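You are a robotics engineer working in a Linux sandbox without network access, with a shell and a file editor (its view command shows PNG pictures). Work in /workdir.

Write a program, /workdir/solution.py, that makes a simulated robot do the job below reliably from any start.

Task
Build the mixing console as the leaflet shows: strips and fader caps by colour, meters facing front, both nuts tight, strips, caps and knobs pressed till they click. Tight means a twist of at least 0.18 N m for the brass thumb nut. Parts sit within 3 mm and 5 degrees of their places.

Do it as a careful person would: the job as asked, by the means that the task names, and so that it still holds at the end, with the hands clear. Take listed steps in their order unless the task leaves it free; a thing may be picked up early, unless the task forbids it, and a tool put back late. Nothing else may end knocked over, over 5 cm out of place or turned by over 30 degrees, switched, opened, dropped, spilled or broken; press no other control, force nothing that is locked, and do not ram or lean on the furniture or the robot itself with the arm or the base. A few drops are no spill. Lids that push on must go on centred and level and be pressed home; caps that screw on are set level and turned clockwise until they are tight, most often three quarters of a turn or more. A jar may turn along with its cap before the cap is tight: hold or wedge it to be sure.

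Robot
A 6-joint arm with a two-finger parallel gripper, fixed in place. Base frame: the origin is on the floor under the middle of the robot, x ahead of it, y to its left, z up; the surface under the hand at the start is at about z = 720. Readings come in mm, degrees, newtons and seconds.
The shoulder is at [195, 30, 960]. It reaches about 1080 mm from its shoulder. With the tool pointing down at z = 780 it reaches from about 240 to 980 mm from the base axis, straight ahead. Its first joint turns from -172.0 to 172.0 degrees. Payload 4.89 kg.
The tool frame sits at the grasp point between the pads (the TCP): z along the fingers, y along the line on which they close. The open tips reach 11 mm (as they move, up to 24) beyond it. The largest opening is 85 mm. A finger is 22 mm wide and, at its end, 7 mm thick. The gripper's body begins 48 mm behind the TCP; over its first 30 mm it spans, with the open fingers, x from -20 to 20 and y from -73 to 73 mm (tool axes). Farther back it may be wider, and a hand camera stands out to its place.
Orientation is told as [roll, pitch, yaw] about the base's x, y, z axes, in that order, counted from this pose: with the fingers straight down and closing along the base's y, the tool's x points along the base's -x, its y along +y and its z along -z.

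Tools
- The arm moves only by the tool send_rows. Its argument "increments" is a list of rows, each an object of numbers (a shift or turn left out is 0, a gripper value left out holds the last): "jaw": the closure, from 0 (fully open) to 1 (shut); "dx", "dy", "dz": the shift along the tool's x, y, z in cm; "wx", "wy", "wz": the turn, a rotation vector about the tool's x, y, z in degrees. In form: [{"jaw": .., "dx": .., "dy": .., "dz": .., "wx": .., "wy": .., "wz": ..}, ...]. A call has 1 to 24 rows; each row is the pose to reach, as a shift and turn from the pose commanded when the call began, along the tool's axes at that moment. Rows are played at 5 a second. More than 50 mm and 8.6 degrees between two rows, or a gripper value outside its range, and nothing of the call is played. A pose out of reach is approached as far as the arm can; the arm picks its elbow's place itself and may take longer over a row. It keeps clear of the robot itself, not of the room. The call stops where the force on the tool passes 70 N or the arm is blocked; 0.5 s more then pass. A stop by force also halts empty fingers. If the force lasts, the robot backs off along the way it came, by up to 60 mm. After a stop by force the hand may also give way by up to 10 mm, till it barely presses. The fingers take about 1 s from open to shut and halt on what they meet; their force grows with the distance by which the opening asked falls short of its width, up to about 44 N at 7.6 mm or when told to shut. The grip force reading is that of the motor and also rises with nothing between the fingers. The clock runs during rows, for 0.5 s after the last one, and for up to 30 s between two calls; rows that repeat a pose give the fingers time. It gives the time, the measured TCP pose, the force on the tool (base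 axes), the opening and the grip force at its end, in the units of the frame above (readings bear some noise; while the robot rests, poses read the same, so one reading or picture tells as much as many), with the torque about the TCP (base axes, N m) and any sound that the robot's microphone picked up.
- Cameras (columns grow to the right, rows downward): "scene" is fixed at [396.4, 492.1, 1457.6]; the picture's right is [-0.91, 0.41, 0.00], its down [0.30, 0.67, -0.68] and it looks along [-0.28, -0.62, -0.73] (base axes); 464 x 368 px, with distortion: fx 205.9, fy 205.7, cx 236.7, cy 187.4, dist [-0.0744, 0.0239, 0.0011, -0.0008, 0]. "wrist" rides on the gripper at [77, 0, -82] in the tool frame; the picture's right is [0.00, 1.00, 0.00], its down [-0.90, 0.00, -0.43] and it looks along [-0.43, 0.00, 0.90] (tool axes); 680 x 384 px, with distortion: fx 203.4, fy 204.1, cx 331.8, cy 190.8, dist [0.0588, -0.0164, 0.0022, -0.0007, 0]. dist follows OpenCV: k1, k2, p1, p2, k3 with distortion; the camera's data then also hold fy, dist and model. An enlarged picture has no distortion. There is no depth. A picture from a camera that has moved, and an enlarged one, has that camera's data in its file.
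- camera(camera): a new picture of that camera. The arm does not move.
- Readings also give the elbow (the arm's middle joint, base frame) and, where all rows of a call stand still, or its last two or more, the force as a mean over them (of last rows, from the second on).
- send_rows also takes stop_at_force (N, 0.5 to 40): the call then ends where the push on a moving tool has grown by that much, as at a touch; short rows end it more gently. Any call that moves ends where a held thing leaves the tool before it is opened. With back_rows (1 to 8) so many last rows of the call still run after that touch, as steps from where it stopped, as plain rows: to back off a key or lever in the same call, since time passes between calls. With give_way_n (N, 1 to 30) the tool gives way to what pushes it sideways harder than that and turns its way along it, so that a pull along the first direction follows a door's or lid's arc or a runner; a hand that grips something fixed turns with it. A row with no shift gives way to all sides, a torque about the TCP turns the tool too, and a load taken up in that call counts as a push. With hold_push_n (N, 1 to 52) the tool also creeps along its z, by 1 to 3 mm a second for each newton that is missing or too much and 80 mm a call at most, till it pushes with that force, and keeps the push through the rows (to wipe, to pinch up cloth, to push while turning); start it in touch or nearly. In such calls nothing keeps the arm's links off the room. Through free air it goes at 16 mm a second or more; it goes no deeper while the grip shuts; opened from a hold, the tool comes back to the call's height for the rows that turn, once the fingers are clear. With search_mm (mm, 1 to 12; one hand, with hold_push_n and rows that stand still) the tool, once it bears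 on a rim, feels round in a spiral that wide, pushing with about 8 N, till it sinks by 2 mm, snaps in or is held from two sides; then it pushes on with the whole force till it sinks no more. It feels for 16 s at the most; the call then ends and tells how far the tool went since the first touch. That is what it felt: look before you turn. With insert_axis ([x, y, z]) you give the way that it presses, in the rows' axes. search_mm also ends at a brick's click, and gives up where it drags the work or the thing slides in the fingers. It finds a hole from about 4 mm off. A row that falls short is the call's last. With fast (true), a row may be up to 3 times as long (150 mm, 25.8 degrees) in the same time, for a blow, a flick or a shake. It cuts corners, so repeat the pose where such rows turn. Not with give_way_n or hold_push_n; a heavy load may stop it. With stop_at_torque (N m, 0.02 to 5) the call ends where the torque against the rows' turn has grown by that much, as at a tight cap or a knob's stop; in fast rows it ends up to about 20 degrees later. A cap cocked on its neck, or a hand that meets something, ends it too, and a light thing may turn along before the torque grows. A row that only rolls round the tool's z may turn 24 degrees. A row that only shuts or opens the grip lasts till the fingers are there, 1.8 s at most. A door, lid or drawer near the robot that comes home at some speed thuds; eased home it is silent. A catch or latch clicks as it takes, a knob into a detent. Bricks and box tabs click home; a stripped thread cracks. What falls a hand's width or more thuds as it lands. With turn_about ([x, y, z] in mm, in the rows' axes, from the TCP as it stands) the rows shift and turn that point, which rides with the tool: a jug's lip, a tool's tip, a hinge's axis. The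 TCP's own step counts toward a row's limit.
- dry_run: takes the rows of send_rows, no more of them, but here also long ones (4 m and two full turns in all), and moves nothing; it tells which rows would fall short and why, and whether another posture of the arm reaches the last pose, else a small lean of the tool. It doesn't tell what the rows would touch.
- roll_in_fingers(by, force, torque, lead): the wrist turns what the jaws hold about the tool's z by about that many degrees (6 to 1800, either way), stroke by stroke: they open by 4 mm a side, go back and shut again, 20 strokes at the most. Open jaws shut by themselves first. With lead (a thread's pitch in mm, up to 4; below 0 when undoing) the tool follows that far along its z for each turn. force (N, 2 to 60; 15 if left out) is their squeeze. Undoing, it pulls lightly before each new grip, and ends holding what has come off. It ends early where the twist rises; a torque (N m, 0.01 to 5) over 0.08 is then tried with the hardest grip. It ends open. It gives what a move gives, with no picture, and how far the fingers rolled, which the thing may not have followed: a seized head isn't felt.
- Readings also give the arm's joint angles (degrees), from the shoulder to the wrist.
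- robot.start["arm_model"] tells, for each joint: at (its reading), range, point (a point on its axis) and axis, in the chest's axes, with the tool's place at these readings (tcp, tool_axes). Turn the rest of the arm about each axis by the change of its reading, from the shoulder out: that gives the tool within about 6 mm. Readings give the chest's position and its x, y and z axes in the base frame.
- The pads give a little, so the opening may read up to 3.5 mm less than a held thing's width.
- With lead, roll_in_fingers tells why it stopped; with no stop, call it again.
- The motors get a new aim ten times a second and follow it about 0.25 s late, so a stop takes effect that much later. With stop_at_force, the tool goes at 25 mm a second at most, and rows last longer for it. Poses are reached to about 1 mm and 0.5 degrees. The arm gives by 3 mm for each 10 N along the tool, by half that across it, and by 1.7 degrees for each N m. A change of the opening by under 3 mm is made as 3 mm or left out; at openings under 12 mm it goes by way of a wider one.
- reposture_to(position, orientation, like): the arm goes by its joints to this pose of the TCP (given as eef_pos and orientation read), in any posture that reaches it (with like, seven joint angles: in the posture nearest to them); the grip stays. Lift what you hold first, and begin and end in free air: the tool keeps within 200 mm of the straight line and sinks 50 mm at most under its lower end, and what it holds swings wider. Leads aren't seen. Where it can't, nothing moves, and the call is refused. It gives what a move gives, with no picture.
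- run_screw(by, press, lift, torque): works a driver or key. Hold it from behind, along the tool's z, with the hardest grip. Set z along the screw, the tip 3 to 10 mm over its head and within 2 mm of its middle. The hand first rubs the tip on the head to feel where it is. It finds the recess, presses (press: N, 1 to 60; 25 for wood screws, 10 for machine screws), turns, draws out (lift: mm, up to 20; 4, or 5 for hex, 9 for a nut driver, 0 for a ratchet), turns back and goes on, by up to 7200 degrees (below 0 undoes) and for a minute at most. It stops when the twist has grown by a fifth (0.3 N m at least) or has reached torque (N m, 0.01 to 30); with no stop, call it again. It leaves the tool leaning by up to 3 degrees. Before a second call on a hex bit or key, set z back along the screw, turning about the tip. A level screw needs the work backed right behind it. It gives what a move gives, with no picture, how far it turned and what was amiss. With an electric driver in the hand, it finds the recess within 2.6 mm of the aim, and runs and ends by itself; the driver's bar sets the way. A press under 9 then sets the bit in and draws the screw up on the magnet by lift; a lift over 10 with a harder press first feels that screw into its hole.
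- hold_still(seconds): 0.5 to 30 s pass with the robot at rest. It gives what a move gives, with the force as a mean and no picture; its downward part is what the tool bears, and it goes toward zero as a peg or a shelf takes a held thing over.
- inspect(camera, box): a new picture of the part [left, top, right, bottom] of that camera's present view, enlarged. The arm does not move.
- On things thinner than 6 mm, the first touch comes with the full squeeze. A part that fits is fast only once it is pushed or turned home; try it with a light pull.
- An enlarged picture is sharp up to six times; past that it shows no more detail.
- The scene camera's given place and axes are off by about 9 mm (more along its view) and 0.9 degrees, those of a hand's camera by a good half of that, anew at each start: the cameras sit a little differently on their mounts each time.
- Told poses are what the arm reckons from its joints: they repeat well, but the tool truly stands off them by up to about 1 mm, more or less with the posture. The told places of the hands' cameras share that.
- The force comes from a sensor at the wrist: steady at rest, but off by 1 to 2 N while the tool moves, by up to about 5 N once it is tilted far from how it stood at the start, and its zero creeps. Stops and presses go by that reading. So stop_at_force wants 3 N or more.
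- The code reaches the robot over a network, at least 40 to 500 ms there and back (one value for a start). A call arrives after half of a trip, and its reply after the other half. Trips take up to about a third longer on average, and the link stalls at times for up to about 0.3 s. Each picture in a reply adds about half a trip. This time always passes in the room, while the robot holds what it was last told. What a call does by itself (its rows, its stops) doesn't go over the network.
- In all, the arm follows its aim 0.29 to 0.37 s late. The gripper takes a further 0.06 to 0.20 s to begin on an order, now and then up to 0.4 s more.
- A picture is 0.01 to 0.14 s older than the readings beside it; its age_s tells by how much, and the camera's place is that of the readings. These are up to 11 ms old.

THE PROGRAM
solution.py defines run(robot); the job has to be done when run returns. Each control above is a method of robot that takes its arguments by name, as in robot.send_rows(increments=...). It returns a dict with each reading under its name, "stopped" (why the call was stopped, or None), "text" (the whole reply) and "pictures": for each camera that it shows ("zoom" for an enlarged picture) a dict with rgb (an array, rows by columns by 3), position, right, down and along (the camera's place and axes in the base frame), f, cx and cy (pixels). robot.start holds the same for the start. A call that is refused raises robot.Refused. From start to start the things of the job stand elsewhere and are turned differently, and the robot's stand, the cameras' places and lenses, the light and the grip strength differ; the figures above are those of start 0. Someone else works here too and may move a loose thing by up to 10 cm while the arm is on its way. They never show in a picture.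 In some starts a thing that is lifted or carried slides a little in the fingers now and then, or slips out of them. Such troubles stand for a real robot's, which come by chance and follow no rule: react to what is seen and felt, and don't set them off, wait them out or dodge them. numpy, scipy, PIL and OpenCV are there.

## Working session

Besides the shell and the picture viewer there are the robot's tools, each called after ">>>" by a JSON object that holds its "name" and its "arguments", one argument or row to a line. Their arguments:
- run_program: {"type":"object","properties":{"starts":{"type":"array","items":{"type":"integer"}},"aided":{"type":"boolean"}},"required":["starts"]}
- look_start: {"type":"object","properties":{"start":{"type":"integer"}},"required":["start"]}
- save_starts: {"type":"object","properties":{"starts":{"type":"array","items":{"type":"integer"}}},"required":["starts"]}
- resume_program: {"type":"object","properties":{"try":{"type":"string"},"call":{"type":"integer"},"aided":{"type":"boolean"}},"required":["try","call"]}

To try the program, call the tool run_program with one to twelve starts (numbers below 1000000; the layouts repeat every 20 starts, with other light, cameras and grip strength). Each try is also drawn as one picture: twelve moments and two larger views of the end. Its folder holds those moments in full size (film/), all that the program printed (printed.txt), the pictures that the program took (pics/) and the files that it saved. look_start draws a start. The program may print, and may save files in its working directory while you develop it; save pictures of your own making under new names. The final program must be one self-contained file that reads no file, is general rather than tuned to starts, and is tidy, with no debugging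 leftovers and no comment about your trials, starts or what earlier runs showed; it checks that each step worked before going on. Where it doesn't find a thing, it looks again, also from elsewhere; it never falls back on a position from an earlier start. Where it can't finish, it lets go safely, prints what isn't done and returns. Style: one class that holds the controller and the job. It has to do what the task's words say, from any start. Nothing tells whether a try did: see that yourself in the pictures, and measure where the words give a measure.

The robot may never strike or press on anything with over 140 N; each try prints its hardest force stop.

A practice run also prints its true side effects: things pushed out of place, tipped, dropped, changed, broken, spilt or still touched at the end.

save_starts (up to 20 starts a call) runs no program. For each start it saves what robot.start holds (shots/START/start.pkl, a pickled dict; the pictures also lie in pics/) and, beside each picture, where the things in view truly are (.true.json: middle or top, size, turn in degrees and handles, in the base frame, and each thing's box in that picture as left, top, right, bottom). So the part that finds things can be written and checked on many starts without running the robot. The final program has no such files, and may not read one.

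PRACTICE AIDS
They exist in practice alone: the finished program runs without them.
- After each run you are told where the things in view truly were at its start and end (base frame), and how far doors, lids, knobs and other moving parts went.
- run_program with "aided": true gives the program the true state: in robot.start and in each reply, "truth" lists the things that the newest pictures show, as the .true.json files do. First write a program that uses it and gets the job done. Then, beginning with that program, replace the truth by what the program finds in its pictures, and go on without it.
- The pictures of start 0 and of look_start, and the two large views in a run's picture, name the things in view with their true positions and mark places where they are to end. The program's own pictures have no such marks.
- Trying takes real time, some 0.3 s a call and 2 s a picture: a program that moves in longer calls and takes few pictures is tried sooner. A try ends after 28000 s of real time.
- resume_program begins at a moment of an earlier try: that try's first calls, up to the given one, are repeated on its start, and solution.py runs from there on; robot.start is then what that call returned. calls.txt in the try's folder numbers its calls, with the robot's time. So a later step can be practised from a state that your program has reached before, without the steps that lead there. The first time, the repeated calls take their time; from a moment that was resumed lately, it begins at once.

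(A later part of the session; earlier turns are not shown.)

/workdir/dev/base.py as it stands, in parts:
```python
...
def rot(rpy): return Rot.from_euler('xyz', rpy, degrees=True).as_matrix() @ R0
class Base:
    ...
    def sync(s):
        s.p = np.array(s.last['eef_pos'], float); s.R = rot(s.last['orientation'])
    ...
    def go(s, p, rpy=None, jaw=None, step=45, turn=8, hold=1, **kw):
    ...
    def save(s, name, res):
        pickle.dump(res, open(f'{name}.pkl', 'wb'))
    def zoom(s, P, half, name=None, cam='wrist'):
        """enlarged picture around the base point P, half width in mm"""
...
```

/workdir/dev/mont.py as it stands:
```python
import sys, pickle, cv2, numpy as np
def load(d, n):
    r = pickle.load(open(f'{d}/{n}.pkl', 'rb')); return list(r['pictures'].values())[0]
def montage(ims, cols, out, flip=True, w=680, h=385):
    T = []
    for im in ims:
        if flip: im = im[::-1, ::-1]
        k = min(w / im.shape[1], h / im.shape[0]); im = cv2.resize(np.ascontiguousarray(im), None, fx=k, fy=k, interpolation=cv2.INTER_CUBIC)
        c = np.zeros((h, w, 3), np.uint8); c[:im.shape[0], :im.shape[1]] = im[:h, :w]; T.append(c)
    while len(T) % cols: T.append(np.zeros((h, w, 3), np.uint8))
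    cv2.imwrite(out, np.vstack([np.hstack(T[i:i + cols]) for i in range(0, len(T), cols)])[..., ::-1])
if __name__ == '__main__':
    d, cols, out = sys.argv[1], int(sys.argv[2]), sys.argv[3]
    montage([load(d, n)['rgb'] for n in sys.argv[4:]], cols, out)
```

View /tmp/a.png

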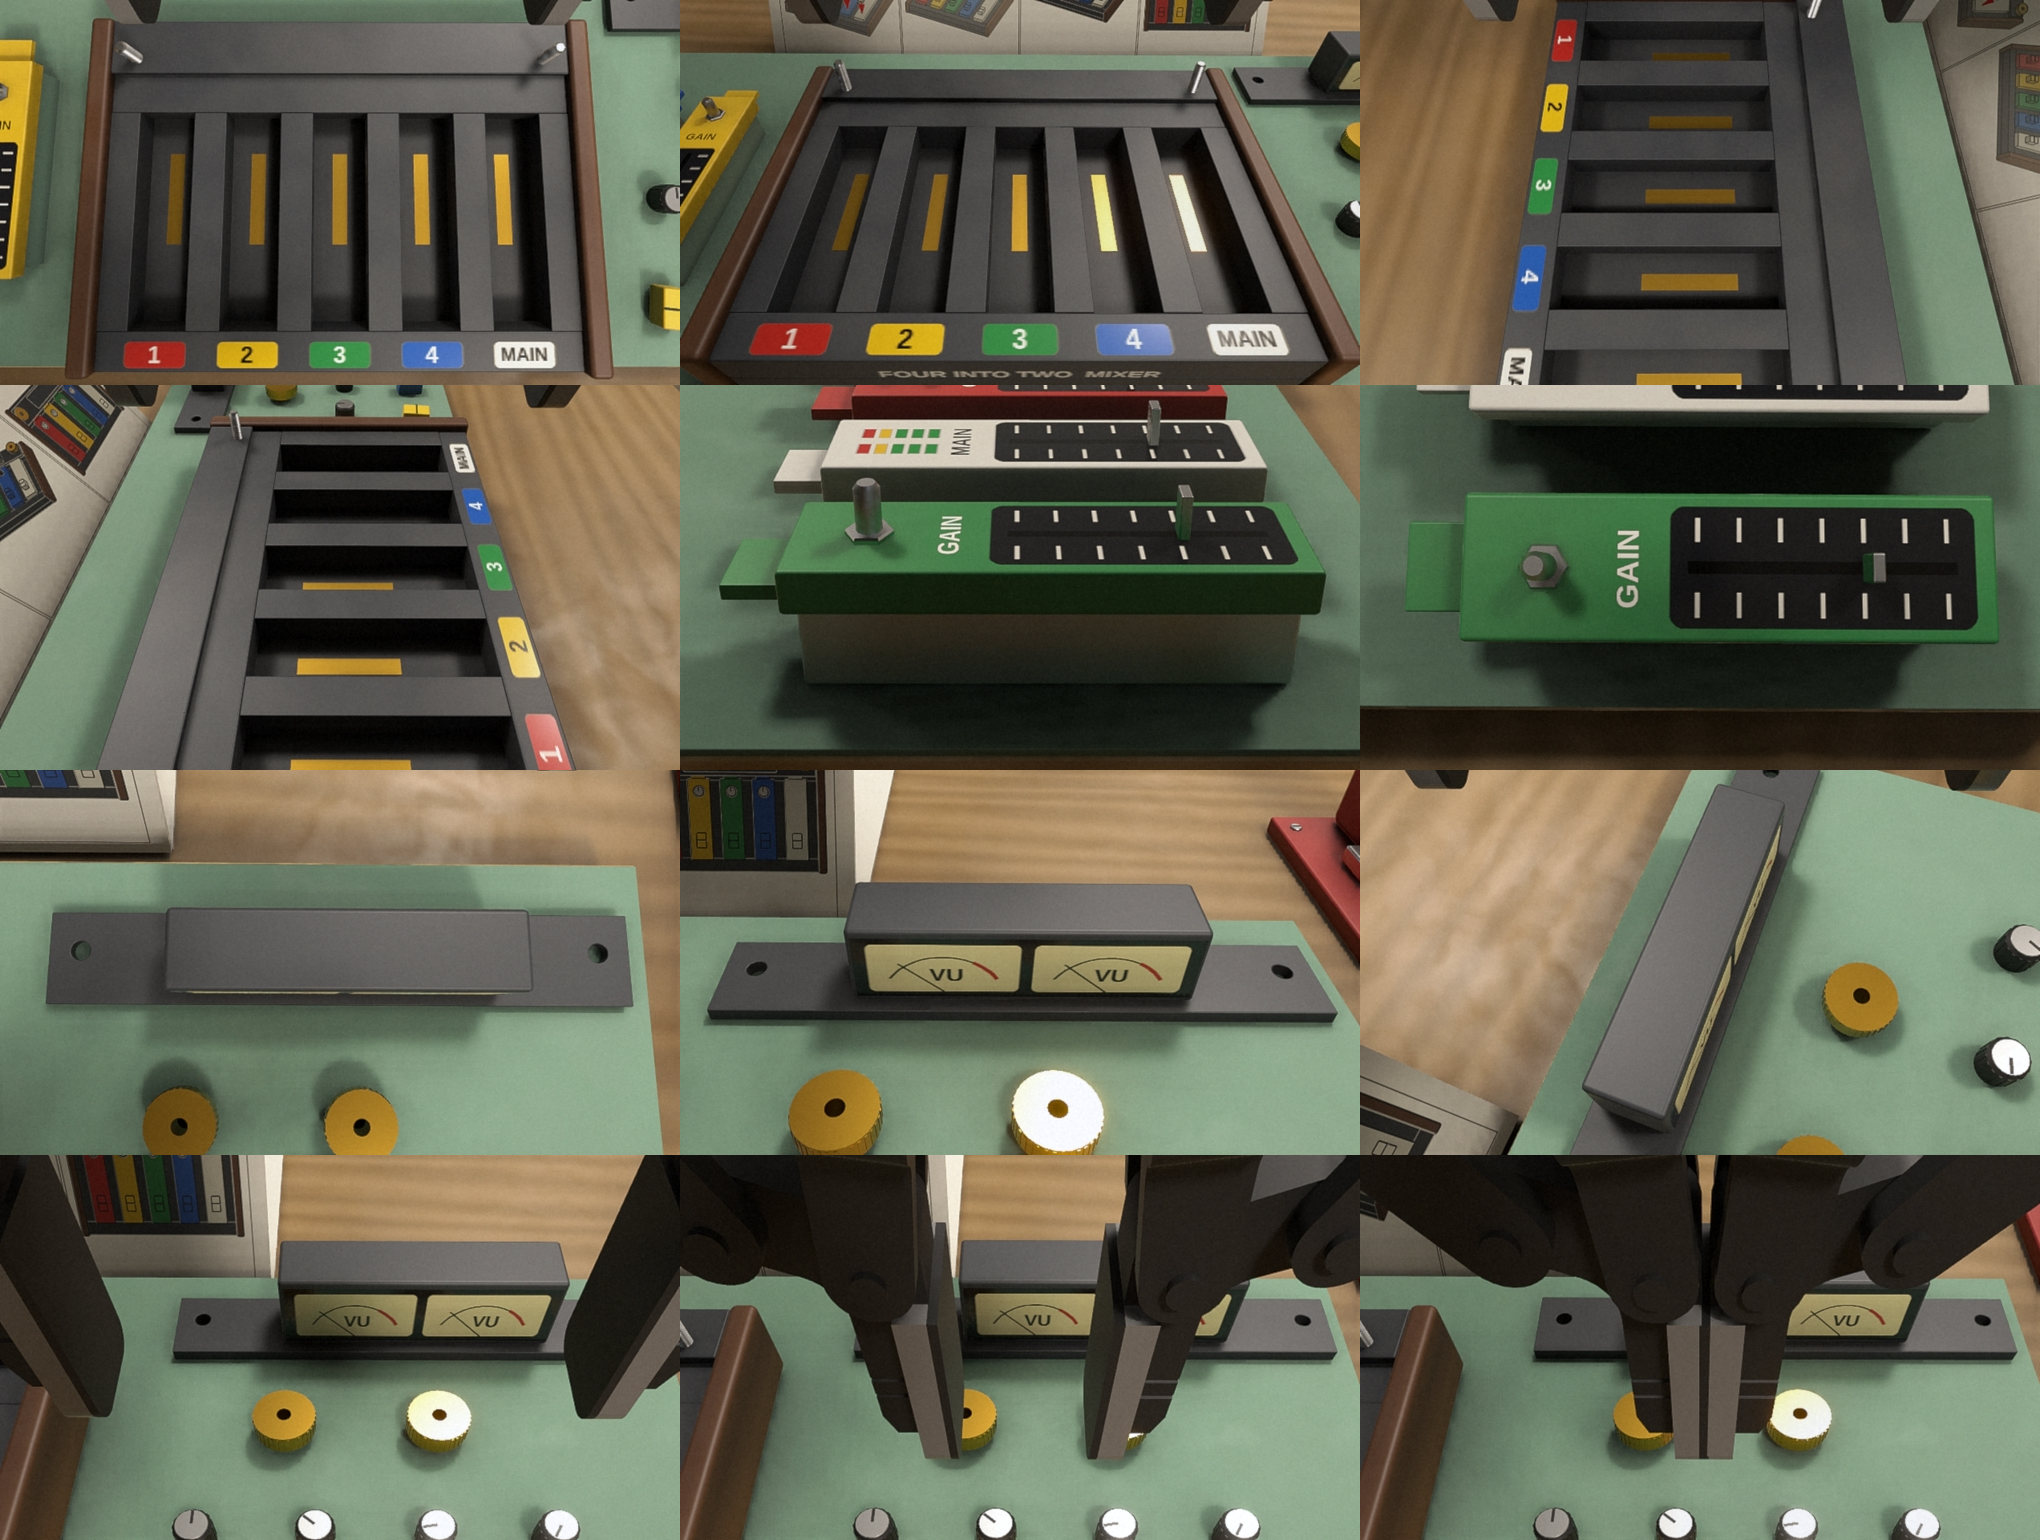

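```bash
cd /workdir; cat > dev/ba.py <<'EOF'
import pickle, cv2, numpy as np, itertools, sys
from scipy.spatial.transform import Rotation as Rot
from scipy.optimize import least_squares
sys.path.insert(0,'dev')
from mont import load
d='runs/005_start0'
def cam(p, c):
    A=np.array([p['right'],p['down'],p['along']]); U,_,V=np.linalg.svd(A); A=U@V
    pos=p['position']+A.T@c[:3]
    A=Rot.from_rotvec(c[3:6],degrees=True).as_matrix().T@A
    return pos,A,p['f']*(1+(c[6] if len(c)>6 else 0))
def rays(p,c,uv):
    pos,A,f=cam(p,c)
    v=np.c_[(uv[:,0]-p['cx'])/f,(uv[:,1]-p['cy'])/f,np.ones(len(uv))]@A
    return pos,v
def ortho(p,c,z,x0,x1,y0,y1,res):
    """row = -x (back up), col = -y"""
    pos,A,f=cam(p,c)
    X,Y=np.meshgrid(np.arange(x1,x0,-res),np.arange(y1,y0,-res),indexing='ij')
    q=(np.stack([X,Y,np.full_like(X,z)],-1)-pos)@A.T
    return cv2.remap(p['rgb'],(p['cx']+f*q[...,0]/q[...,2]).astype('f4'),(p['cy']+f*q[...,1]/q[...,2]).astype('f4'),cv2.INTER_CUBIC)
def tri(obs,c):
    M=np.zeros((3,3));b=np.zeros(3);L=[]
    for p,uv in obs:
        pos,v=rays(p,c,np.array([uv],float)); v=v[0]/np.linalg.norm(v[0]); Q=np.eye(3)-np.outer(v,v); M+=Q;b+=Q@pos;L.append((Q,pos))
    X=np.linalg.solve(M,b); return X,[np.linalg.norm(Q@(X-pos)).round(2) for Q,pos in L]
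if __name__=='__main__':
    groups=[([f'F{i}' for i in range(11)],778,(520,760,-320,-20)),([f'S{i}' for i in range(4)]+['G0','G1'],780,(550,740,-20,250))]
    sift=cv2.SIFT_create(contrastThreshold=0.02); M=[]
    c=np.zeros(7)
    for names,z,(x0,x1,y0,y1) in groups:
        P=[load(d,n) for n in names]; K=[]
        for p in P:
            o=ortho(p,c,z,x0,x1,y0,y1,.3); k,de=sift.detectAndCompute(cv2.cvtColor(o,cv2.COLOR_RGB2GRAY),None)
            xy=np.array([[x1-q.pt[1]*.3,y1-q.pt[0]*.3,z] for q in k]); pos,A,f=cam(p,c); q=(xy-pos)@A.T
            uv=np.c_[p['cx']+f*q[:,0]/q[:,2],p['cy']+f*q[:,1]/q[:,2]]; K.append((xy,uv,de))
        for i,j in itertools.combinations(range(len(P)),2):
            D=np.linalg.norm(K[i][2][:,None]-K[j][2][None],axis=2); G=np.linalg.norm(K[i][0][:,None]-K[j][0][None],axis=2); D[G>14]=1e4
            o=np.argsort(D,1); a=np.arange(len(D)); ok=(D[a,o[:,0]]<.6*np.minimum(D[a,o[:,1]],330))
            if ok.sum()>3: M.append((P[i],P[j],K[i][1][ok],K[j][1][o[ok,0]])); 
    print(len(M),sum(len(m[2]) for m in M))
    def res(c):
        R=[]
        for p,q,u,v in M:
            a,va=rays(p,c,u); b,vb=rays(q,c,v); n=np.cross(va,vb); n/=np.linalg.norm(n,axis=1)[:,None]; R.append(n@(a-b))
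        return np.concatenate(R)
    for n in (6,7):
        c=np.zeros(n)
        for s in (2,.5,.15): c=least_squares(res,c,loss='cauchy',f_scale=s).x
        print(c.round(3),np.median(abs(res(c))))
        if n==6: np.save('dev/c0.npy',c)
EOF
python3 dev/ba.py
```

```text
68 8623
[ 0.909 -1.503  5.366  0.159 -0.229  0.201] 0.2843700074060039
[ 0.91  -1.504  5.364  0.159 -0.23   0.2    0.   ] 0.28488406260529114
```

```bash
cd /workdir; cat > dev/m1.py <<'EOF'
from ba import *
c=np.load('dev/c0.npy')
def height(names,x0,x1,y0,y1,zs,res=.25):
    P=[load(d,n) for n in names]; S=[]
    for z in zs:
        O=[cv2.GaussianBlur(ortho(p,c,z,x0,x1,y0,y1,res).astype('f4').mean(2),(0,0),1.2) for p in P]
        O=[o-cv2.GaussianBlur(o,(0,0),8) for o in O]
        O=[(o-o.mean())/(o.std()+1e-6) for o in O]; S.append(np.var(np.mean(O,0)))
    return zs[np.argmax(S)].round(2),max(S).round(2)
if __name__=='__main__':
    zs=np.arange(745,815,.2)
    print('labels',height(['F0','F1','F2','F4','F5','F8','F9','F10'],538,560,-230,-110,zs))
    print('gold',height(['F0','F1','F2','F4','F5','F8','F10'],585,660,-177,-163,zs))
    print('scale',height(['S0','S1','S2','S3'],575,650,102,128,zs))
    print('scale g',height(['G0','G1'],575,650,202,228,zs))
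    print('cap',height(['P0','P1','P2'],558,572,-410,-400,zs))
    print('knob',height(['P0','P1','P2'],618,632,-417,-403,zs))
EOF
cd /workdir; PYTHONPATH=dev python3 dev/m1.py
```

```text
Traceback (most recent call last):
  File "/workdir/dev/m1.py", line 1, in <module>
    from ba import *
  File "/workdir/dev/ba.py", line 1, in <module>
    import pickle, cv2, numpy as np, itertools, sys
ModuleNotFoundError: No module named 'cv2'
```

```bash
cd /workdir; echo $PYTHONPATH; python3 dev/m1.py
```

```text
labels (np.float64(782.6), np.float32(0.91))
gold (np.float64(763.0), np.float32(0.93))
scale (np.float64(779.8), np.float32(0.93))
scale g (np.float64(779.8), np.float32(0.93))
cap (np.float64(761.8), np.float32(0.97))
knob (np.float64(763.6), np.float32(0.91))
```

```bash
cd /workdir; cat > dev/m2.py <<'EOF'
from ba import *
c=np.load('dev/c0.npy')
def plane(p,O,U,V,u0,u1,v0,v1,res,gain=1.0,step=10):
    pos,A,f=cam(p,c); O,U,V=map(np.array,(O,U,V))
    u,v=np.meshgrid(np.arange(u0,u1,res),np.arange(v1,v0,-res))
    q=(O+u[...,None]*U+v[...,None]*V-pos)@A.T
    im=cv2.remap(p['rgb'],(p['cx']+f*q[...,0]/q[...,2]).astype('f4'),(p['cy']+f*q[...,1]/q[...,2]).astype('f4'),cv2.INTER_CUBIC)
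    im=(255*(im/255.)**(1/gain)).astype(np.uint8)
    ov=im.copy()
    for a in range(int(np.ceil(u0/step))*step,int(u1),step):
        x=int(round((a-u0)/res)); cv2.line(ov,(x,0),(x,im.shape[0]),(0,255,255),1); cv2.putText(im,str(a),(x+1,10),0,.33,(255,255,0),1)
    for a in range(int(np.ceil(v0/step))*step,int(v1),step):
        y=int(round((v1-a)/res)); cv2.line(ov,(0,y),(im.shape[1],y),(0,255,255),1); cv2.putText(im,str(a),(0,y-1),0,.33,(255,255,0),1)
    return cv2.addWeighted(im,.8,ov,.2,0)
def stack(L):
    w=max(i.shape[1] for i in L); return np.vstack([np.pad(i,((0,4),(0,w-i.shape[1]),(0,0))) for i in L])
if __name__=='__main__':
    a=plane(load(d,'F0'),[630,-170,782.4],[0,-1,0],[1,0,0],-140,140,-98,98,.2,1.5)
    cv2.imwrite('/tmp/a.png',a[...,::-1])
    L=[plane(load(d,'G1'),[637,215,779.7],[-1,0,0],[0,-1,0],-70,70,-22,22,.1,1.5,5),
       plane(load(d,'G0'),[637,231,748.5],[-1,0,0],[0,0,1],-70,70,15,35,.1,1.5,5),
       plane(load(d,'G0'),[637,228,748.5],[-1,0,0],[0,0,1],-70,70,-5,25,.1,1.5,5),
       plane(load(d,'G0'),[637,215,748.5],[-1,0,0],[0,0,1],-70,70,25,50,.1,1.5,5)]
    cv2.imwrite('/tmp/b.png',stack(L)[...,::-1])
EOF
python3 dev/m2.py
```

```text
(no output)
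```

View /tmp/a.png

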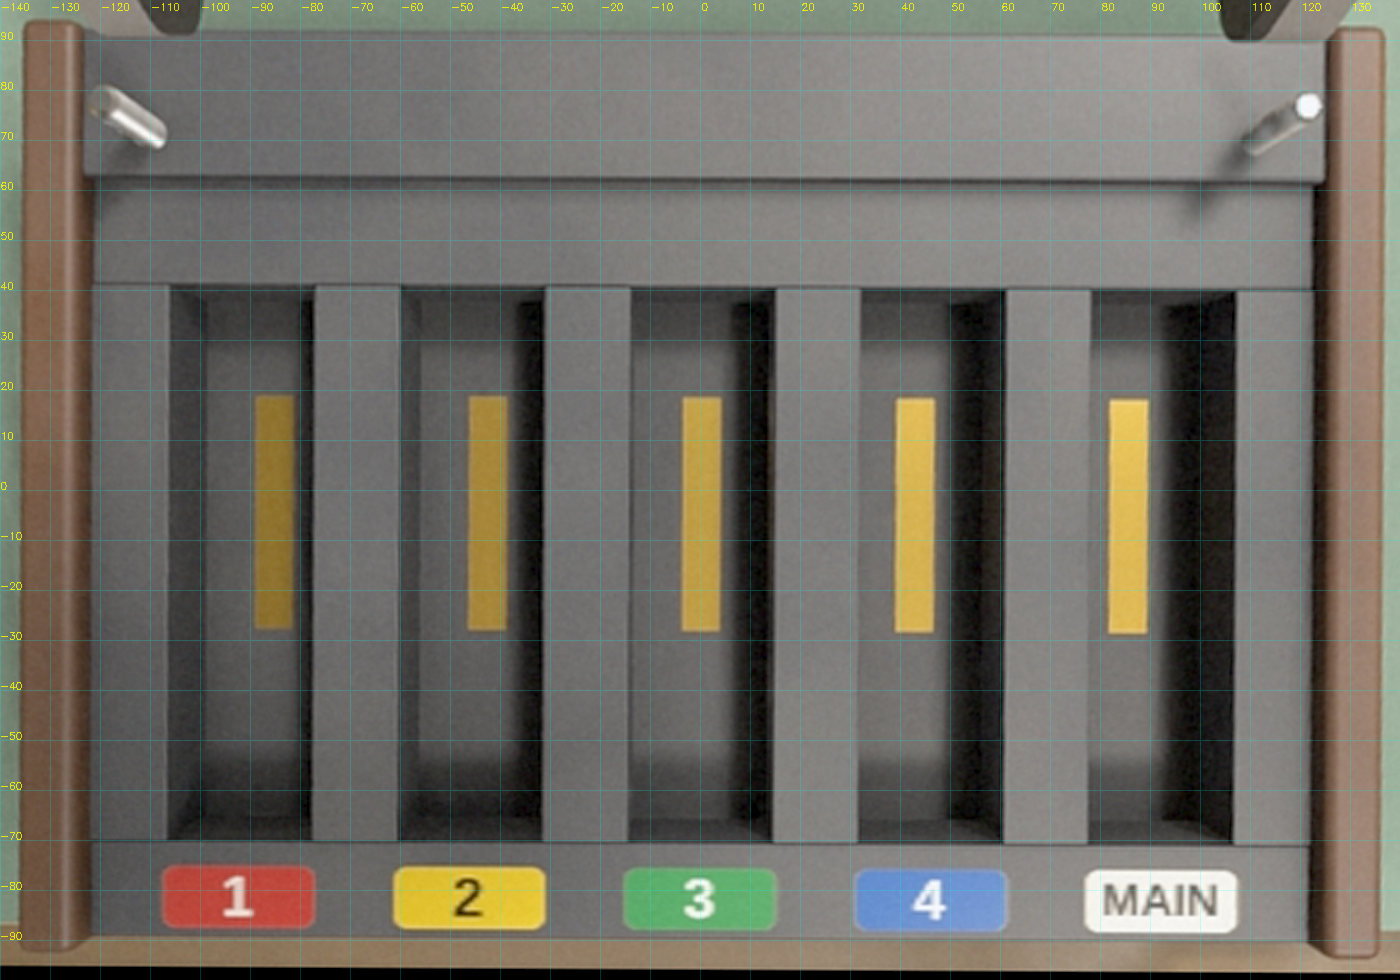

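View /tmp/b.png

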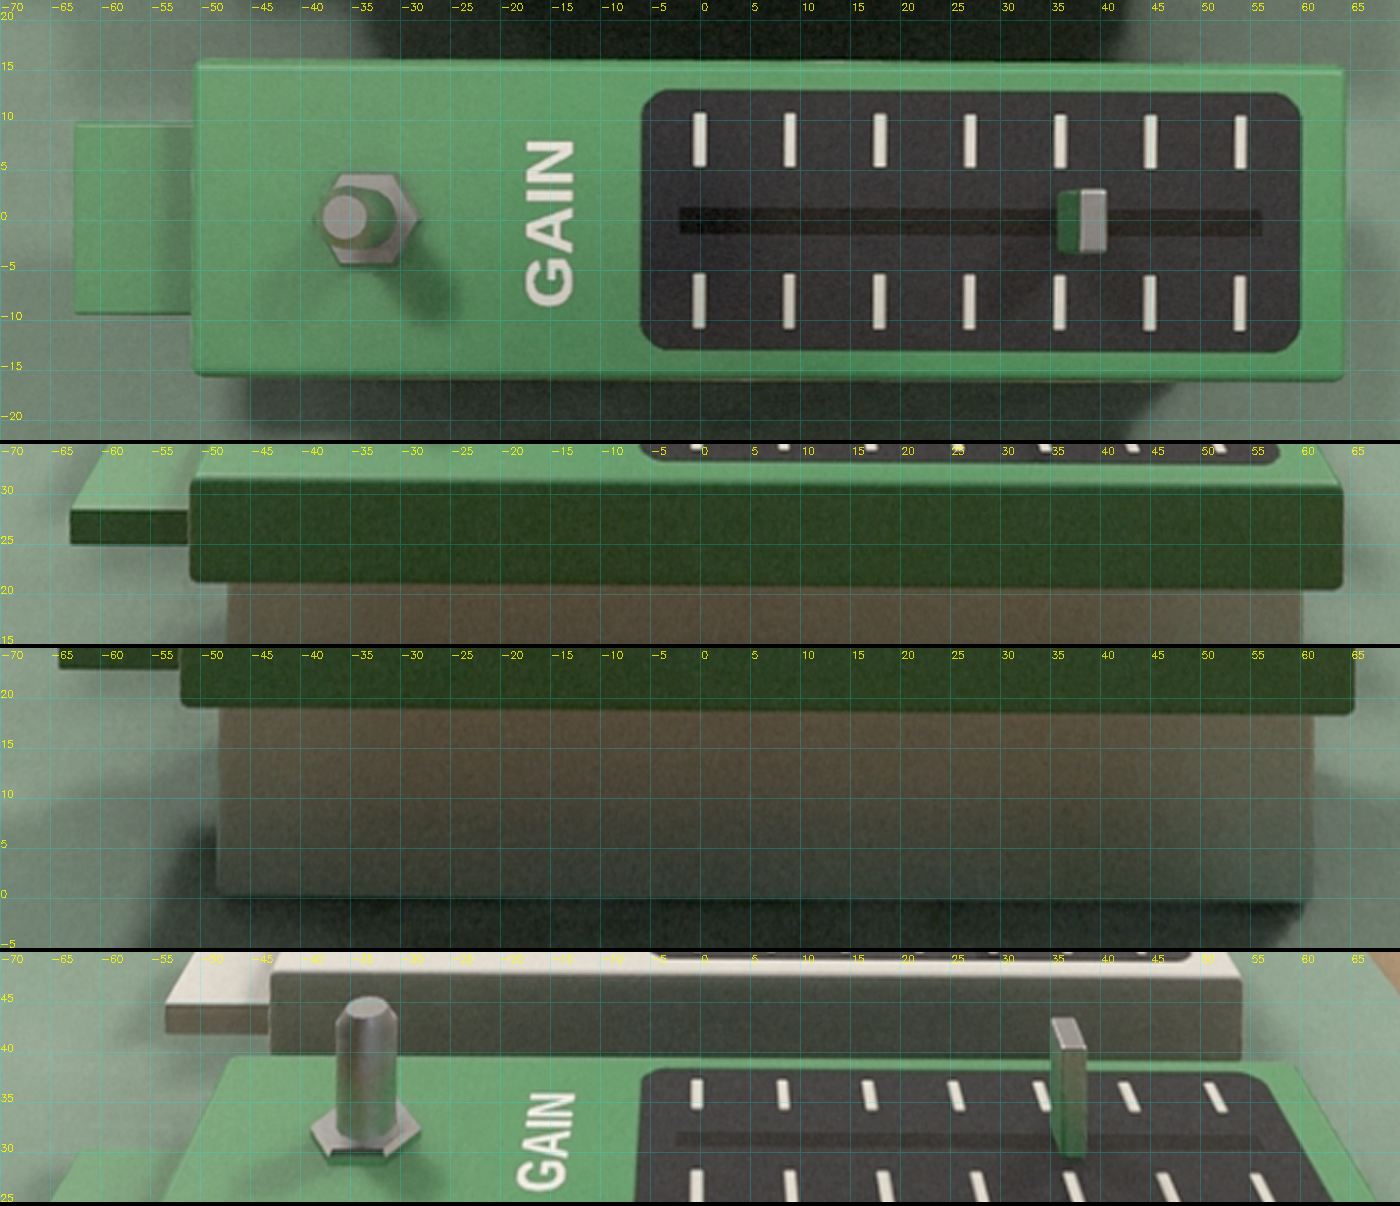

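```bash
cd /workdir; cat > dev/m3.py <<'EOF'
from m2 import *
L=[plane(load(d,'B0'),[747,-458,790.5],[0,-1,0],[1,0,0],-130,130,-24,24,.2,1.3),
   plane(load(d,'B0'),[747,-458,753.5],[0,-1,0],[1,0,0],-130,130,-24,24,.2,1.3),
   plane(load(d,'B1'),[747,-458,753.5],[0,-1,0],[1,0,0],-130,130,-24,24,.2,1.3),
   plane(load(d,'B1'),[728,-458,748.5],[0,-1,0],[0,0,1],-130,130,-5,12,.2,1.3,5),
   plane(load(d,'B1'),[736,-458,748.5],[0,-1,0],[0,0,1],-130,130,0,50,.2,1.3),
   plane(load(d,'F9'),[630,-60,782.5],[-1,0,0],[0,0,1],-130,130,-10,30,.2,1.5,5),
   plane(load(d,'F2'),[701,-170,782.5],[0,-1,0],[0,0,1],-130,130,-10,30,.2,1.5,5),
   ]
cv2.imwrite('/tmp/a.png',stack(L)[...,::-1])
d4='runs/004_start0'
L=[plane(load(d,'P0'),[565,-430,761.6],[0,-1,0],[1,0,0],-40,40,-15,15,.1,1.3,5),
 plane(load(d,'P0'),[625,-435,763.6],[0,-1,0],[1,0,0],-40,40,-12,12,.1,1.3,5),
 plane(load(d4,'p4'),[625,-435,748.6],[0,-1,0],[0,0,1],-40,40,-8,22,.1,1.6,5),
 plane(load(d4,'p5'),[682,-395,748.6],[0,-1,0],[0,0,1],-20,60,-8,22,.1,1.6,5),
 plane(load(d,'B2'),[682,-465,762.6],[0,-1,0],[1,0,0],-20,60,-16,16,.1,1.3,5),]
cv2.imwrite('/tmp/b.png',stack(L)[...,::-1])
EOF
python3 dev/m3.py
```

```text
(no output)
```

View /tmp/a.png

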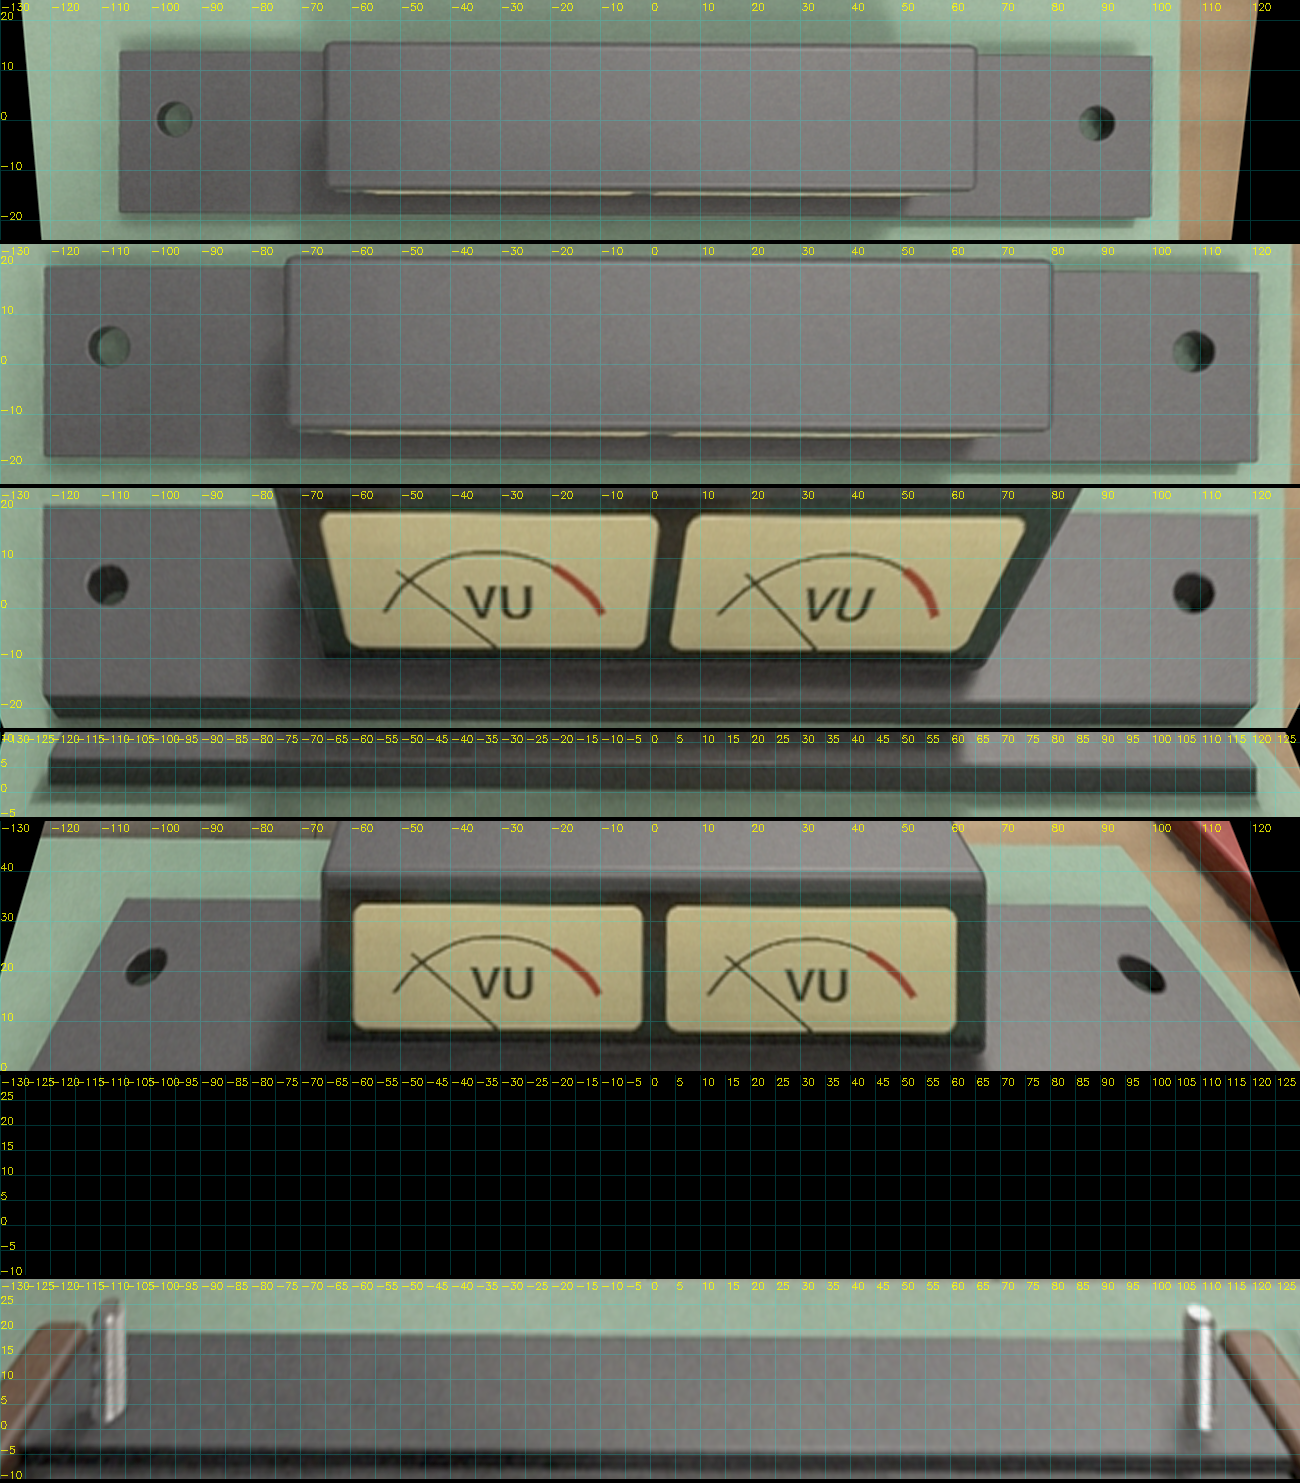

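View /tmp/b.png

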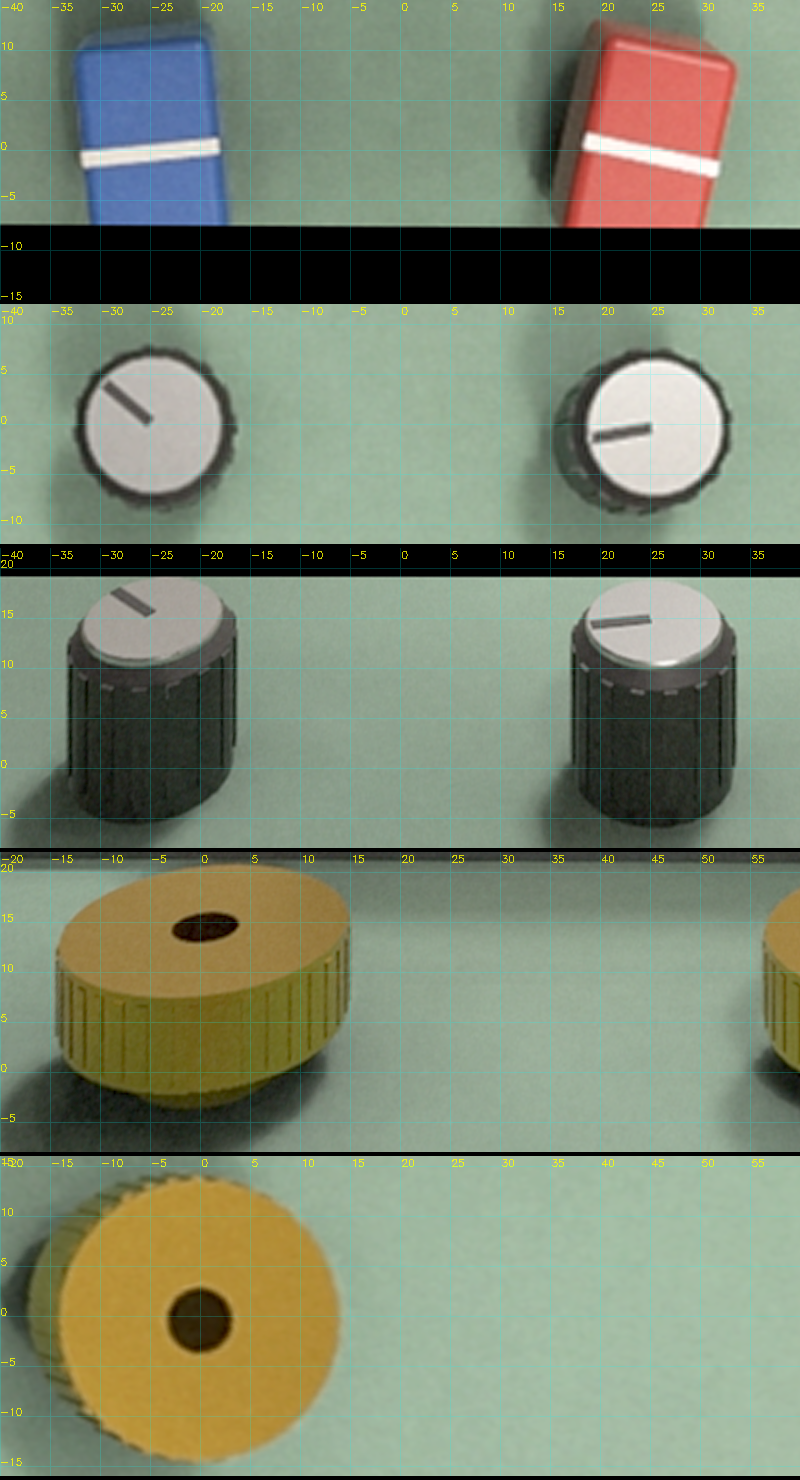

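```bash
cd /workdir; cat >> dev/base.py <<'EOF'
    def extra(s):
        std = ('clock', 'eef_pos', 'orientation', 'contact_force', 'wrist_torque', 'finger_gap', 'gripper_force', 'joint angles', 'elbow', 'joints allow', 'chest')
        return ' | '.join(l for l in s.last['text'].split('\n') if not l.startswith(std))
    def show(s, tag=''):
        l = s.last
        print(tag, 't', l.get('clock'), 'p', l['eef_pos'], 'o', l['orientation'], 'F', l['contact_force'], 'T', l['wrist_torque'], 'gap', l['finger_gap'], 'gf', l['gripper_force'], s.extra())
    def exact(s, p, rpy, n=3, verbose=False, **kw):
        s.go(p, rpy, **kw)
        for k in range(n):
            e = np.array(p) - s.last['eef_pos']; w = Rot.from_matrix(rot(rpy) @ rot(s.last['orientation']).T).magnitude() * 57.3
            if verbose: s.show('  exact')
            if np.abs(e).max() < .15 and w < .16: break
            s.sync(); s.go(p, rpy)
        s.p = np.array(p, float); s.R = rot(rpy)
    def jaw(s, gap, n=1):
        s.last = s.r.send_rows(increments=[{'jaw': float(np.clip(1 - gap / 85, 0, 1))}] * n)
EOF
cat > dev/e4.py <<'EOF'
def run(robot):
    b = Base(robot)
    b.go([637, 167, 950], [0, 17, -90]); b.show()
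    b.go([637, 167, 869], [0, 17, -90]); b.show()
    b.go([640, -200, 950], [0, 0, 0]); b.show('drift?')
    b.sync()
    b.exact([720, -340, 800], [0, 0, 0], 4, True, jaw=1)
    b.exact([660, -340, 782], [0, 0, 0], 4, True, jaw=1)
    b.go([660, -340, 765], step=2, stop_at_force=4); b.show('touch')
    b.last = robot.hold_still(seconds=0.5); b.show('still')
    b.sync(); b.go([660, -340, 880], jaw=.5); b.show()
    b.go([630, 115, 880]); b.show()
    b.exact([630, 115, 820], [0, 0, 0], 3, True); b.jaw(41); b.show()
    b.exact([630, 115, 795], [0, 0, 0], 3, True); b.show()
    b.jaw(0); b.show('grip')
    b.go([630, 115, 850]); b.show()
    b.zoom([630, 115, 830], 70, 'h0')
    b.exact([615, -78, 850], [0, 0, 0], 3, True)
    b.exact([615, -78, 833], [0, 0, 0], 3, True)
    b.zoom([590, -78, 800], 70, 'h1')
    b.go([615, -78, 800], step=3, stop_at_force=5); b.show('touch')
    print([t for t in b.last['truth'] if 'red ch' in t['name']])
    for k in range(5):
        b.last = robot.send_rows(increments=[{'dz': .2}] * 2); b.show('push')
        print([t for t in b.last['truth'] if 'red ch' in t['name']])
        if b.last['contact_force'][2] > 35: break
    b.zoom([590, -78, 790], 70, 'h2')
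    b.sync(); b.jaw(38); b.show()
    b.go([615, -78, 880]); b.show()
    r = b.zoom([615, -100, 790], 140, 'h3')
    print([t for t in r['truth'] if 'red ch' in t['name'] or 'frame' in t['name']])
EOF
cat dev/base.py dev/e4.py > solution.py
```

```text
(no output)
```

>>> {"name": "run_program", "arguments": {
  "starts": [0],
  "aided": true
}}

```text
start 0: the program ran to its end; ended at 69 s after 48 calls; force stops 0; side effects: none; picture: runs/006_start0/film.png
truly, at the start (base frame, mm): meter bridge middle [747.0, -458.0, 769.0], turned -90.0 degrees; red channel strip middle [637.0, 115.0, 770.0], turned -90.0 degrees; yellow channel strip middle [649.0, 15.0, 770.0], turned -90.0 degrees; green channel strip middle [637.0, 215.0, 770.0], turned -90.0 degrees; blue channel strip middle [649.0, 65.0, 770.0], turned -90.0 degrees; white main strip middle [637.0, 165.0, 769.0], turned -90.0 degrees; brass thumb nut middle [682.0, -395.0, 755.0], turned -90.0 degrees; brass thumb nut middle [682.0, -465.0, 755.0], turned -90.0 degrees; red fader cap middle [565.0, -455.0, 754.0], turned -102.0 degrees; yellow fader cap middle [565.0, -355.0, 754.0], turned -96.0 degrees; green fader cap middle [565.0, -555.0, 754.0], turned -90.0 degrees; blue fader cap middle [565.0, -405.0, 754.0], turned -84.0 degrees; white fader cap middle [565.0, -505.0, 754.0], turned -78.0 degrees; gain knob middle [625.0, -360.0, 755.0], turned -90.0 degrees; gain knob middle [625.0, -410.0, 755.0], turned -40.0 degrees; gain knob middle [625.0, -460.0, 755.0], turned 10.0 degrees
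truly, at the end (base frame, mm): meter bridge middle [747.0, -458.0, 769.0], turned -90.0 degrees; red channel strip middle [622.0, -78.0, 784.0], turned -90.0 degrees; yellow channel strip middle [649.0, 15.0, 770.0], turned -90.0 degrees; green channel strip middle [637.0, 215.0, 770.0], turned -90.0 degrees; blue channel strip middle [649.0, 65.0, 770.0], turned -90.0 degrees; white main strip middle [637.0, 165.0, 769.0], turned -90.0 degrees; brass thumb nut middle [682.0, -395.0, 755.0], turned -90.0 degrees; brass thumb nut middle [682.0, -465.0, 755.0], turned -90.0 degrees; red fader cap middle [565.0, -455.0, 754.0], turned -102.0 degrees; yellow fader cap middle [565.0, -355.0, 754.0], turned -96.0 degrees; blue fader cap middle [565.0, -405.0, 754.0], turned -84.0 degrees; gain knob middle [625.0, -360.0, 755.0], turned -90.0 degrees; gain knob middle [625.0, -410.0, 755.0], turned -40.0 degrees; gain knob middle [625.0, -460.0, 755.0], turned 10.0 degrees; console frame middle [630.0, -170.0, 778.0], turned -90.0 degrees; green kit board middle [660.0, -170.0, 734.0], turned -90.0 degrees
2.0 gf 44.2 
  exact t 52.4 p [614.7, -77.4, 833.4] o [-0.1, -0.4, 0.1] F [-0.4, -0.9, 0.1] T [0.13, -0.05, 0.01] gap 32.0 gf 43.6 
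  exact t 53.5 p [615.1, -79.0, 832.7] o [0.1, 0.1, 0.1] F [-0.5, -0.7, -1.0] T [0.1, -0.05, 0.01] gap 32.0 gf 44.0 
  exact t 54.8 p [614.8, -77.6, 832.8] o [0.1, 0.1, 0.1] F [-0.2, -1.6, -1.1] T [0.23, -0.02, 0.0] gap 32.0 gf 43.8 
touch t 58.9 p [615.1, -78.0, 810.5] o [0.1, 0.1, 0.1] F [-0.8, 0.1, 0.9] T [0.01, -0.08, 0.0] gap 32.0 gf 44.3 stopped in row 10: the force on the tool changed by as much as was asked; the commanded pose now lies on the row's line, as far along as the tool got
[{'name': 'red channel strip', 'centre': [622.0, -78.0, 785.0], 'size': [32.0, 130.0, 44.0], 'yaw': -90.0, 'tilt': 0, 'foot_top_z': [763.0, 808.0]}]
push t 60.1 p [615.2, -78.0, 810.2] o [0.0, 0.1, 0.1] F [-1.3, 0.5, 4.5] T [-0.03, -0.05, 0.01] gap 32.0 gf 44.4 
[{'name': 'red channel strip', 'centre': [622.0, -78.0, 785.0], 'size': [32.0, 130.0, 44.0], 'yaw': -90.0, 'tilt': 0, 'foot_top_z': [763.0, 807.0]}]
push t 61.3 p [615.4, -78.2, 810.0] o [0.0, 0.1, 0.1] F [-2.1, 0.4, 8.8] T [0.03, -0.01, 0.01] gap 32.0 gf 43.7 
[{'name': 'red channel strip', 'centre': [622.0, -78.0, 785.0], 'size': [32.0, 130.0, 44.0], 'yaw': -90.0, 'tilt': 0, 'foot_top_z': [763.0, 807.0]}]
push t 62.6 p [615.6, -78.3, 809.9] o [0.0, 0.1, 0.1] F [-2.6, 0.6, 11.7] T [0.02, 0.01, 0.0] gap 32.0 gf 43.9 
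[{'name': 'red channel strip', 'centre': [622.0, -78.0, 785.0], 'size': [32.0, 130.0, 44.0], 'yaw': -90.0, 'tilt': 0, 'foot_top_z': [762.0, 807.0]}]
push t 63.8 p [615.4, -78.2, 809.5] o [-0.1, 0.1, 0.0] F [-2.2, 0.1, 15.5] T [0.03, 0.06, 0.22] gap 32.0 gf 43.7 heard: snap
[{'name': 'red channel strip', 'centre': [622.0, -78.0, 784.0], 'size': [32.0, 130.0, 44.0], 'yaw': -90.0, 'tilt': 0, 'foot_top_z': [762.0, 806.0]}]
push t 65.0 p [615.4, -78.2, 809.6] o [-0.1, 0.1, 0.0] F [-5.7, 1.8, 22.6] T [0.02, 0.08, 0.21] gap 32.0 gf 43.7 
[{'name': 'red channel strip', 'centre': [622.0, -78.0, 784.0], 'size': [32.0, 130.0, 44.0], 'yaw': -90.0, 'tilt': 0, 'foot_top_z': [762.0, 806.0]}]
 t 67.5 p [615.4, -78.2, 809.6] o [-0.2, 0.1, 0.0] F [-0.9, 0.2, 0.7] T [-0.03, -0.11, 0.03] gap 38.1 gf 0.2 mean force: [-0.63, -0.06, 0.73]
 t 68.9 p [614.6, -77.7, 870.7] o [-0.2, 0.1, 0.0] F [-0.8, -1.1, -0.3] T [0.16, -0.1, 0.0] gap 38.1 gf 0.1 
[{'name': 'red channel strip', 'centre': [622.0, -78.0, 784.0], 'size': [32.0, 130.0, 44.0], 'yaw': -90.0, 'tilt': 0, 'foot_top_z': [762.0, 806.0]}]
```

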